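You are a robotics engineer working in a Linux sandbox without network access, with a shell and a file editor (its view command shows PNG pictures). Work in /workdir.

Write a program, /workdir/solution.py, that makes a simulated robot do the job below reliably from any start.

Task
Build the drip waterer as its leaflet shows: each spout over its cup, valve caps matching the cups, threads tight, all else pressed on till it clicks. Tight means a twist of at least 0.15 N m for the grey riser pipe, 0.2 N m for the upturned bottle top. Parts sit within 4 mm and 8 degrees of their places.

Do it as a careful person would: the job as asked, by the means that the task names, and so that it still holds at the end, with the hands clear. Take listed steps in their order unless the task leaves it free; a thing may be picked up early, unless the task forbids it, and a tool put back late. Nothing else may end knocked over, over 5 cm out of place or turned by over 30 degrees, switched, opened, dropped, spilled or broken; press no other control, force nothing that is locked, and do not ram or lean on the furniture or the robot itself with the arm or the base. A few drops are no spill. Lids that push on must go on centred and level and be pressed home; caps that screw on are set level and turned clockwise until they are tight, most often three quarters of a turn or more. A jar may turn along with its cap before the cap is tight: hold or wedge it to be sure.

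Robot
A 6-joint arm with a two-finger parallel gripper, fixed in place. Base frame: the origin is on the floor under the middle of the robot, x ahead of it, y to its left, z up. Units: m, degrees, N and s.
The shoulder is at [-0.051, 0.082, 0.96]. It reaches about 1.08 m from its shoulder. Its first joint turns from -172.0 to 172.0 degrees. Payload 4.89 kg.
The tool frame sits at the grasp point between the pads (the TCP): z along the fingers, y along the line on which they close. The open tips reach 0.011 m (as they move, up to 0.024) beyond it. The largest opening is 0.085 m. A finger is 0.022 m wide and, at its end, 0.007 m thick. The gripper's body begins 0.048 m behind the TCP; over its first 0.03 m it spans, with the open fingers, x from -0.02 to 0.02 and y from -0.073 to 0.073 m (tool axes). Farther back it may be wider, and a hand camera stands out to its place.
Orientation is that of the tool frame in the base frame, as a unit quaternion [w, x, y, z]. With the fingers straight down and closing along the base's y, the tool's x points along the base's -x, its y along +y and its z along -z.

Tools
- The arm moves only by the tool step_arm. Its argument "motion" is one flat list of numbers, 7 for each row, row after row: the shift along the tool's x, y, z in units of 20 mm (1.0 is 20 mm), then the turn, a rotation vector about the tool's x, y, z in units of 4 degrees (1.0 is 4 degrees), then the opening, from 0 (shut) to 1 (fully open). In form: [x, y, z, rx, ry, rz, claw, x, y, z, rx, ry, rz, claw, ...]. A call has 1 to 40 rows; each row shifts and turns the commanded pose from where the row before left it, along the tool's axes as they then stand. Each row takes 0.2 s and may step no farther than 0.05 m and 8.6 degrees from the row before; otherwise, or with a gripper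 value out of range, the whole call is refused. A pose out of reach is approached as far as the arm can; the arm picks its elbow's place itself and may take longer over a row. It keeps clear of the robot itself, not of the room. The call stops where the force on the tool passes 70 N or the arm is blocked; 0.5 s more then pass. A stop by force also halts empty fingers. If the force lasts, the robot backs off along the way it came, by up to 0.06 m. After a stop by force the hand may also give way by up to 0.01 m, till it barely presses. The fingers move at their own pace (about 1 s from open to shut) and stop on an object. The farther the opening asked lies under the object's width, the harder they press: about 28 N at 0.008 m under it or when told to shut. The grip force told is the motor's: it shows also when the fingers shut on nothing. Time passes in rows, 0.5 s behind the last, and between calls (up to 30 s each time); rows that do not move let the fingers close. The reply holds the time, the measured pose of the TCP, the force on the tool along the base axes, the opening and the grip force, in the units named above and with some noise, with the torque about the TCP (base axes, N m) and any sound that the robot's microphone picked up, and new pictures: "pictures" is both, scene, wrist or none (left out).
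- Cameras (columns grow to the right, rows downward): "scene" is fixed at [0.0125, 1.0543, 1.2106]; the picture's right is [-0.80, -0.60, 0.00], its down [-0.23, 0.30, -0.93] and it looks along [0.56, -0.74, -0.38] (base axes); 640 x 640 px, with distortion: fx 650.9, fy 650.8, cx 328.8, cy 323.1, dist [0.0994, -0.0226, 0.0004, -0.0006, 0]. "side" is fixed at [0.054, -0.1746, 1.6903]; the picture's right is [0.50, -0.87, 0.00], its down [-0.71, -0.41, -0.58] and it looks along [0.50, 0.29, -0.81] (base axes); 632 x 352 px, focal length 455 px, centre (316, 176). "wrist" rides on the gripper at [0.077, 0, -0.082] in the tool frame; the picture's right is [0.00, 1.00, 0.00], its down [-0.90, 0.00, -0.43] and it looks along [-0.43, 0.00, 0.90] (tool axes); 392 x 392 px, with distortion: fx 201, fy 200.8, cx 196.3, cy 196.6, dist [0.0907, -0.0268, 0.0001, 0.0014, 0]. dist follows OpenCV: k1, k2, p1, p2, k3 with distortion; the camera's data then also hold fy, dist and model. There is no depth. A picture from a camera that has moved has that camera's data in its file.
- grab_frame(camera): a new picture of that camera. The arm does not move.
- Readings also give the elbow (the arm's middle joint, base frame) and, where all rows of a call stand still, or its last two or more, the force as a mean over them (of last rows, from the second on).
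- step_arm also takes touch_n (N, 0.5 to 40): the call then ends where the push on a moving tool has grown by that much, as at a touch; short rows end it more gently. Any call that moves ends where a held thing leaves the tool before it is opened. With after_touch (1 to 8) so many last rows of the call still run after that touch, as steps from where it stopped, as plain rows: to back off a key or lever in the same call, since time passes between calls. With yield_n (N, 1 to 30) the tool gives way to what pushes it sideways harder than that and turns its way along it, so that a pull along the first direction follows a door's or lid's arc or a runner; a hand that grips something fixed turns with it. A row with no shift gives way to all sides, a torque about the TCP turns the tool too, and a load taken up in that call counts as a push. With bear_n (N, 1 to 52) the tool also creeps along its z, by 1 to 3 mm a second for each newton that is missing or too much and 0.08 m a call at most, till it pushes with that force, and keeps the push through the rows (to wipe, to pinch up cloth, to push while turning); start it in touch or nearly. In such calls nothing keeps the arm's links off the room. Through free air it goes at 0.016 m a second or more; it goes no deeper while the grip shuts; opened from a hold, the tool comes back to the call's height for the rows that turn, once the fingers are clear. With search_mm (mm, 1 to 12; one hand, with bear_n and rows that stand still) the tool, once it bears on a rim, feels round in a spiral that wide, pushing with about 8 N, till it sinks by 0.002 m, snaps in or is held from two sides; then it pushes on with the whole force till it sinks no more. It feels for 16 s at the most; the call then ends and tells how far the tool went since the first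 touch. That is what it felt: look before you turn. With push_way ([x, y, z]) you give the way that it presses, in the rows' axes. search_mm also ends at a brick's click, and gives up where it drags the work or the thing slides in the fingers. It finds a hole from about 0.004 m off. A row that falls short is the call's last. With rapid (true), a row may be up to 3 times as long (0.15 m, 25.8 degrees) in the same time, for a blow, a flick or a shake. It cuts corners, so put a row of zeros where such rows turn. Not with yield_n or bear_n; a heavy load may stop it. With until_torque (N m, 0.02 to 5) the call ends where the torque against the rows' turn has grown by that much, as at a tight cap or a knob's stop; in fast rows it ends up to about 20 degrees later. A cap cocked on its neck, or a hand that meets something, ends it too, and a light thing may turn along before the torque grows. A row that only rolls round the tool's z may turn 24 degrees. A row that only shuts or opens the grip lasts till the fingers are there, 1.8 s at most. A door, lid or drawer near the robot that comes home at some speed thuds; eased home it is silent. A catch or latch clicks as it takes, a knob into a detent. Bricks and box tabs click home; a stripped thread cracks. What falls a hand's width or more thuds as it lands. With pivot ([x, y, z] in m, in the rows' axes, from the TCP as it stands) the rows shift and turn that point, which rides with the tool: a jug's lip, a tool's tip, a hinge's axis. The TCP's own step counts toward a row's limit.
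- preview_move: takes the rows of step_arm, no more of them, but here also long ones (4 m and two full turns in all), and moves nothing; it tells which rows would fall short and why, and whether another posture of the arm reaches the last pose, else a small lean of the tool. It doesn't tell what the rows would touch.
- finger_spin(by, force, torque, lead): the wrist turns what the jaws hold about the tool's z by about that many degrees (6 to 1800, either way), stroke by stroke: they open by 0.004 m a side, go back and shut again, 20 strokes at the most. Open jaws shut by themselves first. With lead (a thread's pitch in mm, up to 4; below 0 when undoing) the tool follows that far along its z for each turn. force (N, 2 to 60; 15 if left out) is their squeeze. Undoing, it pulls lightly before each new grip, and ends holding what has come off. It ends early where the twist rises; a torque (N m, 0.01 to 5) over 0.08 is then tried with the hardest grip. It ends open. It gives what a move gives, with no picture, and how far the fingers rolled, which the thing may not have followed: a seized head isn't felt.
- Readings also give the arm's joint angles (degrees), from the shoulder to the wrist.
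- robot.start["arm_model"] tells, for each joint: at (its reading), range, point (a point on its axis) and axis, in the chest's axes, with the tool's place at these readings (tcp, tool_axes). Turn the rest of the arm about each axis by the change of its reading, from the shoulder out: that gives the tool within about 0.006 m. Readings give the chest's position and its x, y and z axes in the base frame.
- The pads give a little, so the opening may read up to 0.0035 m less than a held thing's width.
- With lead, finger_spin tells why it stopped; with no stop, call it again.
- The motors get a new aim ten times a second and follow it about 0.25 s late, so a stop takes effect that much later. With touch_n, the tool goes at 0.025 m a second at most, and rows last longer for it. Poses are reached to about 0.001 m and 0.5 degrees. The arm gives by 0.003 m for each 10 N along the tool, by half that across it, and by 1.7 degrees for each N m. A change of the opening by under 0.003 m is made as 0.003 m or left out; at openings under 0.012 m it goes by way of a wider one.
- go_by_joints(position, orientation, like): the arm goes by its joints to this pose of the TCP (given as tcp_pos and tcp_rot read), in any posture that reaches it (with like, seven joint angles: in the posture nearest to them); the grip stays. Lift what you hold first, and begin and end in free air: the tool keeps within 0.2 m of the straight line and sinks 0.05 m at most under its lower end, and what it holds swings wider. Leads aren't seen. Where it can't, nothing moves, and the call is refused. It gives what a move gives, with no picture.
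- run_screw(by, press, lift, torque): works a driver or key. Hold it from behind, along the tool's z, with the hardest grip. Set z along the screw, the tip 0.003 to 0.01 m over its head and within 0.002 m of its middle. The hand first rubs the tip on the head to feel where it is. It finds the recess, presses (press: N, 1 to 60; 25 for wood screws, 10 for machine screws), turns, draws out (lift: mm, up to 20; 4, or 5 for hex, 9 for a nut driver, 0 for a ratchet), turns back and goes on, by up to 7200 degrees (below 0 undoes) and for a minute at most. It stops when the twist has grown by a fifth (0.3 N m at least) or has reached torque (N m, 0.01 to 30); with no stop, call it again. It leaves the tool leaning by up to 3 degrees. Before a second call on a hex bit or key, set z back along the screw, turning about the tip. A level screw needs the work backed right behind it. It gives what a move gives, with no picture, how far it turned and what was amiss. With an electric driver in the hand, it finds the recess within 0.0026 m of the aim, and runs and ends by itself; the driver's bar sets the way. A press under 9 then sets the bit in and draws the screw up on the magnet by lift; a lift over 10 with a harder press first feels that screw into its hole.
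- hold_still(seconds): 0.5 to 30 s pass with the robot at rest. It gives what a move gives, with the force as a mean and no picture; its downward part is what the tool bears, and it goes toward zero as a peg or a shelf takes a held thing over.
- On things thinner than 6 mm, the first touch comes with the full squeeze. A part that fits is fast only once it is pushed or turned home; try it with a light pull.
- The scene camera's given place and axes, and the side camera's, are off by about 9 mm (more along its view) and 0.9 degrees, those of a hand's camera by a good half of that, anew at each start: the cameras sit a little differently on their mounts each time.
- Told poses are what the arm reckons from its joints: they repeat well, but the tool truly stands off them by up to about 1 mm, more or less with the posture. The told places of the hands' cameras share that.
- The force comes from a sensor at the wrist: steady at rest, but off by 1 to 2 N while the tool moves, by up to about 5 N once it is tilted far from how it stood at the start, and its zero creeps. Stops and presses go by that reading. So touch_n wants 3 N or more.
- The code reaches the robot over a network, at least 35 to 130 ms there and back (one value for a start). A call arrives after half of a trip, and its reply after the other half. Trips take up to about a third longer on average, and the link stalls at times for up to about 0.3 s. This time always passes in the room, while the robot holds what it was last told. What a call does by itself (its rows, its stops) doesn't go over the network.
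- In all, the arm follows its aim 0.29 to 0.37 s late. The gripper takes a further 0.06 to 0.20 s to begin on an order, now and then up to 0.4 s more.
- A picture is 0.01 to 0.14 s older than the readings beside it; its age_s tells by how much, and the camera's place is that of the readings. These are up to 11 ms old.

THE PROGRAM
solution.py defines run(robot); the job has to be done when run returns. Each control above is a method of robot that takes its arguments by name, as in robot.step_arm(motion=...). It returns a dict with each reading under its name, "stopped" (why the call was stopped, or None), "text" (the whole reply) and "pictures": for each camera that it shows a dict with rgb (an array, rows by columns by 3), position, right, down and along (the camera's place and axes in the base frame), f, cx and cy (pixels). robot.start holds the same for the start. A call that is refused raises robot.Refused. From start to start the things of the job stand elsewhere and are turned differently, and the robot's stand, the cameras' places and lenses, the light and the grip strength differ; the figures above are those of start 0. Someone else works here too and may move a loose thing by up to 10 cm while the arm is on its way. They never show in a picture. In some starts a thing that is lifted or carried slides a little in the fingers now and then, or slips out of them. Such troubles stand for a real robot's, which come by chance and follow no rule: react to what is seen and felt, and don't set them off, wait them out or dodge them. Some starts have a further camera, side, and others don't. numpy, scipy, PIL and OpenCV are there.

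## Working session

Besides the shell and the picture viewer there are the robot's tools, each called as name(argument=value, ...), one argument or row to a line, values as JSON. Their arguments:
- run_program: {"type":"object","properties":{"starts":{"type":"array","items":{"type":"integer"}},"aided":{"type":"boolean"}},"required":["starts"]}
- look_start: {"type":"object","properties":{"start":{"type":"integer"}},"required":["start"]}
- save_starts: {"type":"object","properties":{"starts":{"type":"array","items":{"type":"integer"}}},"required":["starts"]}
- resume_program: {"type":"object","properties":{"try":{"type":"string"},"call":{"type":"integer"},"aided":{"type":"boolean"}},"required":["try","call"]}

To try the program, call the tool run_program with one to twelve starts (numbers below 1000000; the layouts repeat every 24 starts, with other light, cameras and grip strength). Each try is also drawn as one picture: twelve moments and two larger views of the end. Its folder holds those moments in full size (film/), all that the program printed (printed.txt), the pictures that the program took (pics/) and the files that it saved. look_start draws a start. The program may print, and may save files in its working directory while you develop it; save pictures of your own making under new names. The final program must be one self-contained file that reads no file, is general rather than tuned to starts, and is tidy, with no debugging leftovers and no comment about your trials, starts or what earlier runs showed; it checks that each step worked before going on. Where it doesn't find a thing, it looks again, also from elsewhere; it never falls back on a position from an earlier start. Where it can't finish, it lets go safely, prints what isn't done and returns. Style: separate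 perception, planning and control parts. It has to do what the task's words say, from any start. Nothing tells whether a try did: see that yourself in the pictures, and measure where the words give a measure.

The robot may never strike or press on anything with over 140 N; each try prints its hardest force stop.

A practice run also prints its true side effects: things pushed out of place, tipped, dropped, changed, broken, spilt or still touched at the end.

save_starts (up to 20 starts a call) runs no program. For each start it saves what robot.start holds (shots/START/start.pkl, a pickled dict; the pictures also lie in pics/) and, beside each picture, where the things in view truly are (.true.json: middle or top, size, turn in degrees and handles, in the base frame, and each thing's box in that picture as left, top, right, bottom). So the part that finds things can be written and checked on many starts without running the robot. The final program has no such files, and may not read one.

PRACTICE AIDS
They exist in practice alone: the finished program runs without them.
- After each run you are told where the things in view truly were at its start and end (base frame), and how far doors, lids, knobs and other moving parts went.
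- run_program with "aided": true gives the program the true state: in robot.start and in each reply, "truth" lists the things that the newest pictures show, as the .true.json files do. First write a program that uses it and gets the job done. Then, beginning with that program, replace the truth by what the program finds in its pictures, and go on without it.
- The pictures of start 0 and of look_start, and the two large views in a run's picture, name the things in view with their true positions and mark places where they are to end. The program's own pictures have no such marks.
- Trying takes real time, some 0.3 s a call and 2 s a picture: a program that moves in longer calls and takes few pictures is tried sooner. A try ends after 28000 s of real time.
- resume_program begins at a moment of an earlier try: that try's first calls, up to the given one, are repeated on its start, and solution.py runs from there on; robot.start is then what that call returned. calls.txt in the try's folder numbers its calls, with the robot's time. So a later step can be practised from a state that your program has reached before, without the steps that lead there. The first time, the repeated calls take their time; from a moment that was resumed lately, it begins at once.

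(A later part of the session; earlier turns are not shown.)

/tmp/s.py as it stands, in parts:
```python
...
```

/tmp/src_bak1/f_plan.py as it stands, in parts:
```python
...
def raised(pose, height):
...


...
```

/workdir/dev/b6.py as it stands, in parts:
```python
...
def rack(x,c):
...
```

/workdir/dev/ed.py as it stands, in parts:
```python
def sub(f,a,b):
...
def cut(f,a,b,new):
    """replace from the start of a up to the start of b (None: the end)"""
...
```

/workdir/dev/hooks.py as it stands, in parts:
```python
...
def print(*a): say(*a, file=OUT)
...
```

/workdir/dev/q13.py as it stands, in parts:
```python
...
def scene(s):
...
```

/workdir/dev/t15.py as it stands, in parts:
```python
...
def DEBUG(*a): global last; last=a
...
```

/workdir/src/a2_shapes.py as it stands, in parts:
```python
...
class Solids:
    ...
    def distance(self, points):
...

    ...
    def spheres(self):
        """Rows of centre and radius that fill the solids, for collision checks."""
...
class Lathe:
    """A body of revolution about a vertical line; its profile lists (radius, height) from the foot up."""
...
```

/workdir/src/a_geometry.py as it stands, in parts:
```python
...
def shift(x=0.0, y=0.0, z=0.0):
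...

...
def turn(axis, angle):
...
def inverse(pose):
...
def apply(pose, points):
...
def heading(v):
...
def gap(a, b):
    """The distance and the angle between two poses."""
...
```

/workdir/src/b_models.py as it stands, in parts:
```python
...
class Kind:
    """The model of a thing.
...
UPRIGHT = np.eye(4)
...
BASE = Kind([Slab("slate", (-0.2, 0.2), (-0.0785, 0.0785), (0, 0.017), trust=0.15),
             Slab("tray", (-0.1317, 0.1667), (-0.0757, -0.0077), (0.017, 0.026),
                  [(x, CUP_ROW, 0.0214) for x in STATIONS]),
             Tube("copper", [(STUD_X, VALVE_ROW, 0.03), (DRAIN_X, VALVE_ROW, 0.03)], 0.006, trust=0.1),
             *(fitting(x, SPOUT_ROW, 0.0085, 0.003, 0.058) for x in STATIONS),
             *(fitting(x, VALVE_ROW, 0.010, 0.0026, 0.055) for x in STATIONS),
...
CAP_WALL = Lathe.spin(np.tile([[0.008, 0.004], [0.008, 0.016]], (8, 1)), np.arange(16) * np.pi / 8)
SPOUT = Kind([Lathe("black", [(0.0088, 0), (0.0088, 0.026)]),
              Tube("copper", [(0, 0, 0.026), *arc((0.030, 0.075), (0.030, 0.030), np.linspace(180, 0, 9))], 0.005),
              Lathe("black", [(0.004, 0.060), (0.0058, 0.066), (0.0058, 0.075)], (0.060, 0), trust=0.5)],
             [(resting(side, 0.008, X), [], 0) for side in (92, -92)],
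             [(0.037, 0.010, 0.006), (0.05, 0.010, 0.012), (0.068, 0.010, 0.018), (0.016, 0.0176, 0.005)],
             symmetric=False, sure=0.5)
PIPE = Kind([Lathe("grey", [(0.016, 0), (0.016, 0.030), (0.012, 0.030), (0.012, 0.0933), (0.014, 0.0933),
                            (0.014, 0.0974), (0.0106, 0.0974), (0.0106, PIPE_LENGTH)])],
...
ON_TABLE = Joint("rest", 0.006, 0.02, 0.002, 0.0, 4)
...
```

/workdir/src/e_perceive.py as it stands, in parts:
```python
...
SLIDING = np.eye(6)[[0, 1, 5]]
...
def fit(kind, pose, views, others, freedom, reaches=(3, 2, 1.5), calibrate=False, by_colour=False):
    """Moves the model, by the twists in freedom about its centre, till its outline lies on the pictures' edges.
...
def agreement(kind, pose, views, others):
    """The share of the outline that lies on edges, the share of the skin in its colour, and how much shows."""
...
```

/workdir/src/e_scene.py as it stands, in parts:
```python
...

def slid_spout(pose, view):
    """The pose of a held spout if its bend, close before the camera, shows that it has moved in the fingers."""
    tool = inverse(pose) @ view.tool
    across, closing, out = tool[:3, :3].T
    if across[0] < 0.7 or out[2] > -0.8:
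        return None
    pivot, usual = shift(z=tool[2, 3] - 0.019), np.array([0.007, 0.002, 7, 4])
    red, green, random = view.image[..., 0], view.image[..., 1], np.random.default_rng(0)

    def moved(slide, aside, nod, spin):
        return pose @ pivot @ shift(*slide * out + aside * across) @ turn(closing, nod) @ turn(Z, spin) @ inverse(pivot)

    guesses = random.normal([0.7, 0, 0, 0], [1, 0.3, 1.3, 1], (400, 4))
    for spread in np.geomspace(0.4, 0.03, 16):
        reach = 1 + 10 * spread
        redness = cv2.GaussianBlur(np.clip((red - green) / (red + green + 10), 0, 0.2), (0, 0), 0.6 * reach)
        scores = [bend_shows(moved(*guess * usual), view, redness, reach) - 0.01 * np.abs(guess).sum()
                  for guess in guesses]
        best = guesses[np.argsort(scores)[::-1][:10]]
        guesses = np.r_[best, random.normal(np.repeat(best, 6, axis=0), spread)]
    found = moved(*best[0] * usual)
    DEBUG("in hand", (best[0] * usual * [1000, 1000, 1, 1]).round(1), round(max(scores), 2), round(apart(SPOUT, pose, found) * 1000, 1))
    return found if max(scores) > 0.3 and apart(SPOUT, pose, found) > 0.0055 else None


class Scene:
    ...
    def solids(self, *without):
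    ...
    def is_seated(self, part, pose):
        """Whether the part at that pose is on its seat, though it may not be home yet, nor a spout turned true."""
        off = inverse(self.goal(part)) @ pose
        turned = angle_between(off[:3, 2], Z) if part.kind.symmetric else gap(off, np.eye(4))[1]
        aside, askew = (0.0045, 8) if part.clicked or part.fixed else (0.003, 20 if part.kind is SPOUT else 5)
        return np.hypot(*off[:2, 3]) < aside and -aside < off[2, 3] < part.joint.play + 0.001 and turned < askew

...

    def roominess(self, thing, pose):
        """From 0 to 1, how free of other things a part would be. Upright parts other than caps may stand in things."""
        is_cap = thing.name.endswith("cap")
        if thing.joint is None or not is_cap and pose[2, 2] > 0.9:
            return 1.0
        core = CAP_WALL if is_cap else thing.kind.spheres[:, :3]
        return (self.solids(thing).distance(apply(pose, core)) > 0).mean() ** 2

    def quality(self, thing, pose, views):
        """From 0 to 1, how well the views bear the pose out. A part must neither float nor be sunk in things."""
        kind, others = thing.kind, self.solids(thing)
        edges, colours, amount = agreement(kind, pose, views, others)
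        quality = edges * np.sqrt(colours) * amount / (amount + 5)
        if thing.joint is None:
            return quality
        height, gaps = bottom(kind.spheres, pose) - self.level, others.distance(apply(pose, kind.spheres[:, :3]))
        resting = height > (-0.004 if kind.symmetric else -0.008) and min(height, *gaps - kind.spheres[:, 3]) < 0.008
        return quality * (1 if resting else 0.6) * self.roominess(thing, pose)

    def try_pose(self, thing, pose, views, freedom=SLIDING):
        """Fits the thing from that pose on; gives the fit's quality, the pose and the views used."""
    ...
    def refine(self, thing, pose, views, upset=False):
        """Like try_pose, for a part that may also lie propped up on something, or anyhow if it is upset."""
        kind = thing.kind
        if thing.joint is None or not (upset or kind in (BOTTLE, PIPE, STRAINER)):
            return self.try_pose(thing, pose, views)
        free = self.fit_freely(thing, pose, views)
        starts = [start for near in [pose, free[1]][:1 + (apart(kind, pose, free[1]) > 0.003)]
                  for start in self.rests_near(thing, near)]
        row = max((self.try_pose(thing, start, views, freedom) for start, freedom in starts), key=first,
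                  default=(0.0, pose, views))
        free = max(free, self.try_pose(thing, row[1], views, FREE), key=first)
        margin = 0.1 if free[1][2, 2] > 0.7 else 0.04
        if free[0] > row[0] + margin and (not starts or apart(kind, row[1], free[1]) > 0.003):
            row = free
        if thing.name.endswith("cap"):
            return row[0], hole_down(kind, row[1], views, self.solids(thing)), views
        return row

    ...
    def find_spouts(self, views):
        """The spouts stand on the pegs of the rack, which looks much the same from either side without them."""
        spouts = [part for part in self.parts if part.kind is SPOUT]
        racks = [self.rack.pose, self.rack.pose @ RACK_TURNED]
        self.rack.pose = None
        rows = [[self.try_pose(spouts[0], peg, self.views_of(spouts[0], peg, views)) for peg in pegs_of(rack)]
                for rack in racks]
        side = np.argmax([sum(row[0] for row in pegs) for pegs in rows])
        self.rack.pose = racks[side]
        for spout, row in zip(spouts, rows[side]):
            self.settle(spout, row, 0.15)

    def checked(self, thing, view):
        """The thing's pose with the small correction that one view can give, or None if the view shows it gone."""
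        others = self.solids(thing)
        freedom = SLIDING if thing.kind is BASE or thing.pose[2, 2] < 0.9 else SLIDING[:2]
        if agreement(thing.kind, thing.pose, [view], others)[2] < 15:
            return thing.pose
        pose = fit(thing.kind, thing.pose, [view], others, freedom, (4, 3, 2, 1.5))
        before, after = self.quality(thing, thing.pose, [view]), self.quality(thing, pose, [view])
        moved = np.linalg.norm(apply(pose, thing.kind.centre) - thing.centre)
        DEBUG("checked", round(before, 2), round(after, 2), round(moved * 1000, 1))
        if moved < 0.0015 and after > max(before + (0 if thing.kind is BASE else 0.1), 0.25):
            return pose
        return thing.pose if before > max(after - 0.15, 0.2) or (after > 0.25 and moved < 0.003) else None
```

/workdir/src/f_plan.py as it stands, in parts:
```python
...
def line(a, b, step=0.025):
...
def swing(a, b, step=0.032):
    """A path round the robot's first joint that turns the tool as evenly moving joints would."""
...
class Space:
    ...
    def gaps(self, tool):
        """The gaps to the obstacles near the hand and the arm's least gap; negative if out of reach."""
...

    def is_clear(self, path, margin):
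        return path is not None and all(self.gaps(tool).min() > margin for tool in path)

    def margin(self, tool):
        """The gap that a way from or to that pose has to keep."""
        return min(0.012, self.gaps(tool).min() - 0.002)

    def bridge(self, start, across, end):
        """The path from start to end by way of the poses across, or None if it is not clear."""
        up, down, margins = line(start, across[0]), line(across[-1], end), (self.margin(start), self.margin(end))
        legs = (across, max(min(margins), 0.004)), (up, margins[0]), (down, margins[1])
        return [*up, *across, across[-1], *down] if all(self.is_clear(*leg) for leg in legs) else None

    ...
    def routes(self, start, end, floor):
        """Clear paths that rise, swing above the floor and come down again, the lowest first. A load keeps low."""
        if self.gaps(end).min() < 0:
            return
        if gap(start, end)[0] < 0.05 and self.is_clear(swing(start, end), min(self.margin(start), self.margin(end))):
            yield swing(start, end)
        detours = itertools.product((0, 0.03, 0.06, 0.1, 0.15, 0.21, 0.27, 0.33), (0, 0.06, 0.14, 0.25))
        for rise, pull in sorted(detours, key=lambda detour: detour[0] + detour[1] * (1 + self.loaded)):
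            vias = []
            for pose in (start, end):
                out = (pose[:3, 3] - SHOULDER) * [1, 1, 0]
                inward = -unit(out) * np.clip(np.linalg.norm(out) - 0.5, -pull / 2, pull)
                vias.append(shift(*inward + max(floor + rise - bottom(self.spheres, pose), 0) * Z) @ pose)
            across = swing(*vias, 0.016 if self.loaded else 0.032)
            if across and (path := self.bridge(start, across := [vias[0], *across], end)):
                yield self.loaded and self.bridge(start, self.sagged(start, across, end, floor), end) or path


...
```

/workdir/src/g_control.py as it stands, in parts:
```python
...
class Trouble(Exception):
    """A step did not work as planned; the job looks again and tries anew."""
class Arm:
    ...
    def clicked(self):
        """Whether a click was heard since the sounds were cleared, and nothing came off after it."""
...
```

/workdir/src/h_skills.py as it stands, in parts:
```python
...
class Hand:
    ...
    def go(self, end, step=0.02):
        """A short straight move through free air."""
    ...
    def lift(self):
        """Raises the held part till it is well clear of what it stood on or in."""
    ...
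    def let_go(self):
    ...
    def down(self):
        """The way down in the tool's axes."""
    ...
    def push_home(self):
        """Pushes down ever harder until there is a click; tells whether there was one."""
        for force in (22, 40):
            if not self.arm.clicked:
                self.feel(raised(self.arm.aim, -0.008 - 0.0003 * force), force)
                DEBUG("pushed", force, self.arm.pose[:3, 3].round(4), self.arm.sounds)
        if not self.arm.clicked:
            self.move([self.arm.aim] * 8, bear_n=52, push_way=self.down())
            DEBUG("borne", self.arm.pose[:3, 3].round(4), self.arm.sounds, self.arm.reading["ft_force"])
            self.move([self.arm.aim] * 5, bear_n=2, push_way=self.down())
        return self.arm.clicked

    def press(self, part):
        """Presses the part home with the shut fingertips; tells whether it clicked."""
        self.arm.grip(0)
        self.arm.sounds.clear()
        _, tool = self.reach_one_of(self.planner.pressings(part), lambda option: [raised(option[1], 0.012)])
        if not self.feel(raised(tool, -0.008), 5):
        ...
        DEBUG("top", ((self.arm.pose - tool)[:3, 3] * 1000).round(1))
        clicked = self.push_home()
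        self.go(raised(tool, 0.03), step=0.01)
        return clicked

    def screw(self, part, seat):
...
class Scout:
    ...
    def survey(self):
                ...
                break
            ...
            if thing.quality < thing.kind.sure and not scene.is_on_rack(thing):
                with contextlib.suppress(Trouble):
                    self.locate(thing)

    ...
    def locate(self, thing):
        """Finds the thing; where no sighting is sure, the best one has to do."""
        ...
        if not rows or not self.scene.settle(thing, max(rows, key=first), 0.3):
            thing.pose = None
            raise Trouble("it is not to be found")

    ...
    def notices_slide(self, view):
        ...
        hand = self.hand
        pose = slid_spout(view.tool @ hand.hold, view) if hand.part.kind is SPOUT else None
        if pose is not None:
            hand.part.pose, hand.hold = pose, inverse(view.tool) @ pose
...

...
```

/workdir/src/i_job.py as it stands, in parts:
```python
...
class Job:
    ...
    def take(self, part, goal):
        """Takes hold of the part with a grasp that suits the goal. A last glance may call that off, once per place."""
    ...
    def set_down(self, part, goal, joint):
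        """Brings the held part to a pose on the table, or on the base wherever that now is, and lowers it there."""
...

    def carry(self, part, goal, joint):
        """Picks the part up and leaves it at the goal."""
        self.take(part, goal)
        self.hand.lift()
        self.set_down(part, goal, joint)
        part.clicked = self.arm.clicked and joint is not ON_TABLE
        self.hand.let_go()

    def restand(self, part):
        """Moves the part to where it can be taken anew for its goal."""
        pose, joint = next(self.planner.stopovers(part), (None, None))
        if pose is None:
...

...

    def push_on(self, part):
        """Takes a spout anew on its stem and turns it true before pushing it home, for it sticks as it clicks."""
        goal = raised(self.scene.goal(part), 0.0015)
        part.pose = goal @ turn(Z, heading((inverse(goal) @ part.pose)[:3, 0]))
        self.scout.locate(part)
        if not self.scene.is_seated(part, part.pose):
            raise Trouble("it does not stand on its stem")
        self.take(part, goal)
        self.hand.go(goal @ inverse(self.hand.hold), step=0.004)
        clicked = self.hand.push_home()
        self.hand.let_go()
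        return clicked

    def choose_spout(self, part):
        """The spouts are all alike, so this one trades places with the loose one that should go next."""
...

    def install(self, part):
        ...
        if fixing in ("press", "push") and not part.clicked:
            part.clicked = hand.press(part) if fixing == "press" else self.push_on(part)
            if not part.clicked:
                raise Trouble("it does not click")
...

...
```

```bash
cd /workdir && for f in runs/02[3-9]_*/debug.txt; do grep -m1 -o "survey \[('base', [0-9.]*" $f | sed "s/.*, //" | tr '\n' ' '; done; echo; grep -m1 "survey \[" runs/027_start92/debug.txt | cut -c1-700; grep -h "confirm base" runs/02[3-8]*/debug.txt | awk '{print $5}' | sort | tr '\n' ' '; grep "base" runs/027_start92/debug.txt | cut -c1-140 | head -20
```

```text
0.8 0.79 0.78 0.72 0.73 0.76 0.78 0.79 0.74 0.79 0.72 0.79 0.79 0.8 0.72 0.79 0.75 0.76 0.79 0.79 0.78 0.8 0.78 0.77 0.8 0.79 0.76 0.79 0.78 0.74 0.79 0.75 0.76 0.77 0.76 0.78 0.78 0.78 0.77 0.72 0.77 0.78 0.79 0.8 0.77 0.77 
  55s #44 survey [('base', 0.78, 'ERR [-0.1 -0.1  0.1] tilt 0/0 yaw 0.4'), ('leaflet', 0.62, ''), ('spout rack', 0.86, ''), ('block', 0.81, ''), ('red cup', 0.63, 'ERR [-1.7  0.3  0.1] tilt 0/0 yaw 2.1'), ('yellow cup', 0.67, 'ERR [-1.   0.6  0.1] tilt 0/0 yaw 2.7'), ('blue cup', 0.65, 'ERR [-1.2 -0.4  0.1] tilt 0/0 yaw 0.5'), ('white cup', 0.63, 'ERR [-1.1 -0.6  0.1] tilt 0/0 yaw 0.5'), ('red valve cap', 0.9, 'ERR [-0.6 -0.8  0.6] tilt 0/0'), ('yellow valve cap', 0.81, 'ERR [-0.5 -1.1  0.6] tilt 0/0'), ('blue valve cap', 0.83, 'ERR [-0.8  0.   0.6] tilt 0/0'), ('white valve cap', 0.47, 'ERR [ 374.  -213.3    0.6] tilt 0/0'), ("red cup's spout", 0.42, 'ERR [-0.8 -1.1  0.1] tilt 0/1 yaw 0.3')
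0.47 0.53 0.66 0.72 0.79   55s #44 survey [('base', 0.78, 'ERR [-0.1 -0.1  0.1] tilt 0/0 yaw 0.4'), ('leaflet', 0.62, ''), ('spout rack', 0.86, ''), ('block', 0.81, 
  103s #65 check base [ 0.1 -0.2  0. ] ERR [ 0.  -0.3  0.1] tilt 0/0 yaw 0.3
  130s #80 confirm base 0.66 moved [ 0.0046 -0.0044  0.    ] ERR [-0.2 -0.2  2.5] tilt 0/0 yaw -0.2
making room: the base is still under the sill
  136s #84 check base [-0.6 -0.4  0. ] ERR [-0.8 -0.6  2.5] tilt 0/0 yaw -0.3
  162s #99 confirm base 0.47 moved [ 0.0007 -0.0012  0.    ] ERR [ 0.  -0.6  5.7] tilt 1/0 yaw 0.3
  195s #119 check base [ 0.8 -1.   0. ] ERR [ 0.8 -1.7  5.7] tilt 1/0 yaw 0.5
  253s #153 check base [0.9 0.  0. ] ERR [ 0.9 -0.6  5.7] tilt 1/0 yaw 0.3
  311s #187 check base None NONE
  334s #197 confirm base 0.53 moved [0.0003 0.0003 0.    ] ERR [ 0.3 -0.4  5.7] tilt 1/0 yaw 0.3
  340s #200 check base [0. 0. 0.] ERR [ 0.3 -0.4  5.7] tilt 1/0 yaw 0.3
  399s #233 check base [-0.1  1.   0. ] ERR [0.2 0.7 5.7] tilt 1/0 yaw 0.1
  460s #267 check base [0. 0. 0.] ERR [ 0.3 -0.4  5.7] tilt 1/0 yaw 0.3
  515s #300 check base [0. 0. 0.] ERR [ 0.3 -0.4  5.7] tilt 1/0 yaw 0.3
  572s #331 check base [-0.1 -0.8  0. ] ERR [ 0.2 -1.2  5.7] tilt 1/0 yaw 0.7
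  628s #362 check base [-0.1 -0.9  0. ] ERR [ 0.2 -1.3  5.7] tilt 1/0 yaw 0.3
  930s #498 check base [-0.6 -0.2  0. ] ERR [-0.2 -0.6  5.7] tilt 1/0 yaw 0.1
  985s #525 check base [-0.6 -1.   0. ] ERR [-0.2 -1.3  5.7] tilt 1/0 yaw 0.8
  1038s #552 check base [ 0.  -0.4  0. ] ERR [ 0.4 -0.8  5.7] tilt 1/0 yaw 0.4
  1087s #578 check base [-0.7 -0.1  0. ] ERR [-0.3 -0.5  5.7] tilt 1/0 yaw 0.5
```

```bash
cd /workdir && cat >> /tmp/s.py <<'E'
print('room',sorted(r[:3] for r in rows if r[5]=='making room'))
print([(r[:3],r[4],r[5]) for r in good if r[4][:3] in('028','026','025','024') and (max(r[:2])<0.45 or (r[2]>=1.5 and r[0]<r[1]-0.15))])
print(len([r for r in good if r[4][:3] in('028','026','025','024')]))
E
python /tmp/s.py | tail -3
```

```text
room [(0.5, 0.52, 0.7), (0.57, 0.57, 0.3), (0.68, 0.7, 0.4), (0.68, 0.71, 0.5)]
[((0.44, 0.64, 1.5), '028_start102', "white cup's spout"), ((0.34, 0.52, 1.7), '028_start102', 'drain cap'), ((0.25, 0.52, 1.6), '028_start102', 'riser pipe')]
198
```

```bash
cd /workdir && python - <<'E'
exec(open('dev/ed.py').read())
# --- scene
sub('src/b_models.py','PIPE = Kind([Lathe("grey"','LOOSE_SPOUT = shift(z=0.0135) @ turn(Y, 4.5) @ shift(z=-0.012)  # how it leans on its stem till it is pushed home\nPIPE = Kind([Lathe("grey"')
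cut('src/e_scene.py','def slid_spout(','    pivot, usual','''def faces_camera(hold):
    """Whether a spout that is held so has its bend close before the camera."""
    return hold[0, 0] > 0.7 and hold[2, 2] < -0.8


def slid_spout(pose, view):
    """The pose of a held spout if its bend shows that it has moved in the fingers, else None."""
    tool = inverse(pose) @ view.tool
    across, closing, out = tool[:3, :3].T
''')
sub('src/h_skills.py','''        pose = slid_spout(view.tool @ hand.hold, view) if hand.part.kind is SPOUT else None
''','''        watched = hand.part.kind is SPOUT and faces_camera(hand.hold)
        pose = slid_spout(view.tool @ hand.hold, view) if watched else None
''')
sub('src/e_scene.py','''        aside, askew = (0.0045, 8) if part.clicked or part.fixed else (0.003, 20 if part.kind is SPOUT else 5)
''','''        aside, askew = (0.0045, 8) if part.clicked or part.fixed else (0.0045, 20) if part.kind is SPOUT else (0.003, 5)
''')
cut('src/e_scene.py','    def roominess(','    def quality(','''    def roominess(self, thing, pose):
        """From 0 to 1, how free of other things a part would be. Caps and spouts are hollow; others may stand in things."""
        if thing.name.endswith("cap"):
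            core = CAP_WALL
        elif thing.kind is SPOUT:
            core = SPOUT.shapes[1].points
        elif thing.joint is not None and pose[2, 2] <= 0.9:
            core = thing.kind.spheres[:, :3]
        else:
            return 1.0
        return (self.solids(thing).distance(apply(pose, core)) > 0).mean() ** 2

''')
sub('src/e_scene.py','''        kind = thing.kind
        if thing.joint is None or not (upset''','''        kind = thing.kind
        if kind is SPOUT and pose[2, 2] > 0.9 and gap(pose, goal := self.goal(thing))[0] < 0.01:
            seat = goal @ turn(Z, heading((inverse(goal) @ pose)[:3, 0]))
            row = max((self.try_pose(thing, seat @ lean, views) for lean in (UPRIGHT, LOOSE_SPOUT)), key=first)
            if row[0] > kind.sure:
                return row
        if thing.joint is None or not (upset''')
sub('src/e_scene.py','''        self.rack.pose = None
        rows =''','''        for thing in (self.rack, *spouts):
            thing.pose = None
        rows =''')
cut('src/e_scene.py','    def checked(',None,'''    def checked(self, thing, view):
        """The thing's pose with the small correction that one view can give, or None if the view shows it gone.

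        The base is held to more: its fittings are so much alike that it fits fairly even where it is not.
        """
        others, is_base = self.solids(thing), thing.kind is BASE
        if agreement(thing.kind, thing.pose, [view], others)[2] < 15:
            return thing.pose
        freedom = SLIDING if is_base or thing.pose[2, 2] < 0.9 else SLIDING[:2]
        pose = fit(thing.kind, thing.pose, [view], others, freedom, (4, 3, 2, 1.5))
        before, after = self.quality(thing, thing.pose, [view]), self.quality(thing, pose, [view])
        moved = np.linalg.norm(apply(pose, thing.kind.centre) - thing.centre)
        DEBUG("checked", round(before, 2), round(after, 2), round(moved * 1000, 1))
        gain, least, leeway = (0, BASE.sure, 0) if is_base else (0.1, 0.25, 0.003)
        if moved < 0.0015 and after > max(before + gain, least):
            return pose
        return thing.pose if before > max(after - 0.15, least - 0.05) or (after > least and moved < leeway) else None
''')
# --- skills
sub('src/h_skills.py','''            thing.pose = None
            raise Trouble("it is not to be found")''','''            thing.pose = thing.pose if thing is self.scene.base else None
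            raise Trouble("it is not to be found")''')
# --- plan
cut('src/f_plan.py','    def is_clear(','    def margin(','''    def is_clear(self, start, path, margin):
        """Whether the path keeps that gap. The less the gap, the closer it is tried, so as not to skip a thin thing."""
        steps = (line(a, b, 0.01 + 2 * max(margin, 0)) for a, b in zip([start, *path], path))
        return all(self.gaps(tool).min() > margin for tool in itertools.chain.from_iterable(steps))

''')
sub('src/f_plan.py','''        legs = (across, max(min(margins), 0.004)), (up, margins[0]), (down, margins[1])
''','''        legs = (across[0], across, max(min(margins), 0.004)), (start, up, margins[0]), (across[-1], down, margins[1])
''')
sub('src/f_plan.py','''        if gap(start, end)[0] < 0.05 and self.is_clear(swing(start, end), min(self.margin(start), self.margin(end))):
            yield swing(start, end)
''','''        direct = swing(start, end) if gap(start, end)[0] < 0.05 else None
        if direct and self.is_clear(start, direct, min(self.margin(start), self.margin(end))):
            yield direct
''')
# --- job
cut('src/i_job.py','    def carry(','    def restand(','''    def carry(self, part, goal, joint):
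        """Picks the part up and leaves it at the goal; a spout that is seen to be held true is pushed home at once."""
        self.take(part, goal)
        self.hand.lift()
        self.set_down(part, goal, joint)
        if joint is part.joint and joint.fixing == "push" and faces_camera(self.hand.hold):
            self.hand.push_home()
        self.hand.let_go()
        part.clicked = self.arm.clicked and joint is not ON_TABLE

''')
cut('src/i_job.py','    def push_on(','    def choose_spout(','''    def push_on(self, part):
        """Takes a spout anew on its stem and turns it true before pushing it home, for it sticks as it clicks."""
        self.scout.locate(part)
        if not self.scene.is_seated(part, part.pose):
            raise Trouble("it does not stand on its stem")
        goal = raised(self.scene.goal(part), 0.0015)
        self.take(part, goal)
        self.hand.go(goal @ inverse(self.hand.hold), step=0.004)
        self.hand.push_home()
        self.hand.let_go()

''')
sub('src/i_job.py','''            part.clicked = hand.press(part) if fixing == "press" else self.push_on(part)
''','''            (hand.press if fixing == "press" else self.push_on)(part)
            part.clicked = self.arm.clicked
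''')
sub('src/i_job.py','''        with contextlib.suppress(Trouble):
            if self.hand.part is not None:''','''        with contextlib.suppress(Exception):
            if self.hand.part is not None:''')
sub('src/i_job.py','''        with contextlib.suppress(Trouble):
            if self.arm.asked == 0''','''        with contextlib.suppress(Exception):
            if self.arm.asked == 0''')
sub('src/h_skills.py','''        """Pushes down ever harder until there is a click; tells whether there was one."""''','''        """Pushes down ever harder until there is a click."""''')
sub('src/h_skills.py','''push_way=self.down())
        return self.arm.clicked
''','''push_way=self.down())
''')
sub('src/h_skills.py','''shut fingertips; tells whether it clicked."""''','''shut fingertips."""''')
sub('src/h_skills.py','''        clicked = self.push_home()
        self.go(raised(tool, 0.03), step=0.01)
        return clicked
''','''        self.push_home()
        self.go(raised(tool, 0.03), step=0.01)
''')
E
grep -n "is_clear" src/*.py; grep -n "class Tube" -A22 src/a2_shapes.py; python dev/build.py && python -c "import solution"; diff <(cat /tmp/src_bak4/i_job.py) src/i_job.py | head -120
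```

```text
src/f_plan.py:81:    def is_clear(self, start, path, margin):
src/f_plan.py:94:        return [*up, *across, across[-1], *down] if all(self.is_clear(*leg) for leg in legs) else None
src/f_plan.py:115:        if direct and self.is_clear(start, direct, min(self.margin(start), self.margin(end))):
184:class Tube:
185-    """A round bar along a path of points."""
186-
187-    def __init__(self, colour, path, radius, trust=1.0):
188-        self.colour, self.radius, self.trust = colour, radius, trust
189-        path = np.array(path, float)
190-        self.solids = Solids.join(rod(a, b, radius) for a, b in zip(path, path[1:]))
191-        self.points = np.concatenate([np.linspace(a, b, 2 * n + 1)[1::2] for a, b in zip(path, path[1:])
192-                                      for n in [int(np.clip(np.linalg.norm(b - a) / 0.004, 1, 24))]])
193-        self.tangents = unit(np.gradient(self.points, axis=0))
194-
195-    def outline(self, eye):
196-        side = np.cross(self.tangents, unit(eye - self.points))
197-        keep = np.linalg.norm(side, axis=1) > 0.4
198-        points, tangents, side = self.points[keep], self.tangents[keep], unit(side[keep]) * self.radius
199-        return np.r_[points + side, points - side], np.r_[tangents, -tangents], np.full(2 * keep.sum(), self.trust)
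200-
201-    def skin(self, eye):
202-        return self.points + unit(eye - self.points) * self.radius
2391 lines
37c37
<         """Picks the part up with a grasp that suits the goal. A last glance may call that off, once for each place."""
---
>         """Takes hold of the part with a grasp that suits the goal. A last glance may call that off, once per place."""
51c51
<         self.hand.lift()
---
>         self.arm.sounds.clear()
56c56,61
<         place, hover = inverse(base.pose) @ goal, joint.entry + 0.014
---
>         place, height = inverse(base.pose) @ goal, joint.entry + 0.014
> 
>         def hover():
>             settings = self.planner.settings(part, base.pose @ place, hand.hold, hand.width + RELEASE)
>             return hand.reach_one_of(settings, lambda option: [raised(option[1], height)])[1]
> 
58,59c63
<             _, tool = hand.reach_one_of(self.planner.settings(part, goal, hand.hold, hand.width + RELEASE),
<                                         lambda option: [raised(option[1], hover)])
---
>             tool = hover()
61c65,66
<                 seen = self.scout.still_there(base, self.scout.look())
---
>                 view = self.scout.look()
>                 seen = self.scout.still_there(base, view)
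64d68
<                     goal = base.pose @ place
65a70,71
>                 if self.scout.notices_slide(view):
>                     tool = hover()
69c75
<             hand.rise(hover)
---
>             hand.rise(height)
71a78,87
>     def carry(self, part, goal, joint):
>         """Picks the part up and leaves it at the goal; a spout that is seen to be held true is pushed home at once."""
>         self.take(part, goal)
>         self.hand.lift()
>         self.set_down(part, goal, joint)
>         if joint is part.joint and joint.fixing == "push" and faces_camera(self.hand.hold):
>             self.hand.push_home()
>         self.hand.let_go()
>         part.clicked = self.arm.clicked and joint is not ON_TABLE
> 
78,81c94
<         self.take(part, pose)
<         self.set_down(part, pose, joint)
<         self.hand.release()
<         self.hand.back_off()
---
>         self.carry(part, pose, joint)
84,85c97,98
<     def fetch(self, part):
<         """Gets the part into the hand. A spout that has left its rack is first set true, for it sticks as it clicks."""
---
>     def seat(self, part):
>         """Gets the part onto its seat, by way of stopovers if it can't go straight there."""
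90c103
<         for turns in range(5):
---
>         for _ in range(5):
92,94c105,106
<             askew = part.kind is SPOUT and not self.scene.is_on_rack(part) and gap(part.pose, goal)[1] > 3 * turns ** 0.5
<             if is_handy(part, part.pose) and not askew and self.planner.transfer_cost(part, part.pose, goal) < np.inf:
<                 return self.take(part, goal)
---
>             if is_handy(part, part.pose) and self.planner.transfer_cost(part, part.pose, goal) < np.inf:
>                 return self.carry(part, goal, part.joint)
95a108,109
>             if self.scene.is_seated(part, part.pose):
>                 return
97a112,122
>     def push_on(self, part):
>         """Takes a spout anew on its stem and turns it true before pushing it home, for it sticks as it clicks."""
>         self.scout.locate(part)
>         if not self.scene.is_seated(part, part.pose):
>             raise Trouble("it does not stand on its stem")
>         goal = raised(self.scene.goal(part), 0.0015)
>         self.take(part, goal)
>         self.hand.go(goal @ inverse(self.hand.hold), step=0.004)
>         self.hand.push_home()
>         self.hand.let_go()
> 
110,118c135,136
<         if not self.scene.is_seated(part, part.pose) or fixing == "push" and not part.clicked:
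<             self.fetch(part)
<             self.arm.sounds.clear()
<             self.set_down(part, self.scene.goal(part), part.joint)
<             part.clicked = hand.push_home() if fixing == "push" else self.arm.clicked
<             hand.release()
<             hand.back_off()
<         if fixing == "press" and not part.clicked:
<             part.clicked = hand.press(part)
---
>         if not self.scene.is_seated(part, part.pose):
>             self.seat(part)
120c138,141
<             raise Trouble("it does not click")
---
>             (hand.press if fixing == "press" else self.push_on)(part)
>             part.clicked = self.arm.clicked
>             if not part.clicked:
>                 raise Trouble("it does not click")
141c162
<         with contextlib.suppress(Trouble):
---
>         with contextlib.suppress(Exception):
144c165
<         with contextlib.suppress(Trouble):
---
>         with contextlib.suppress(Exception):
```

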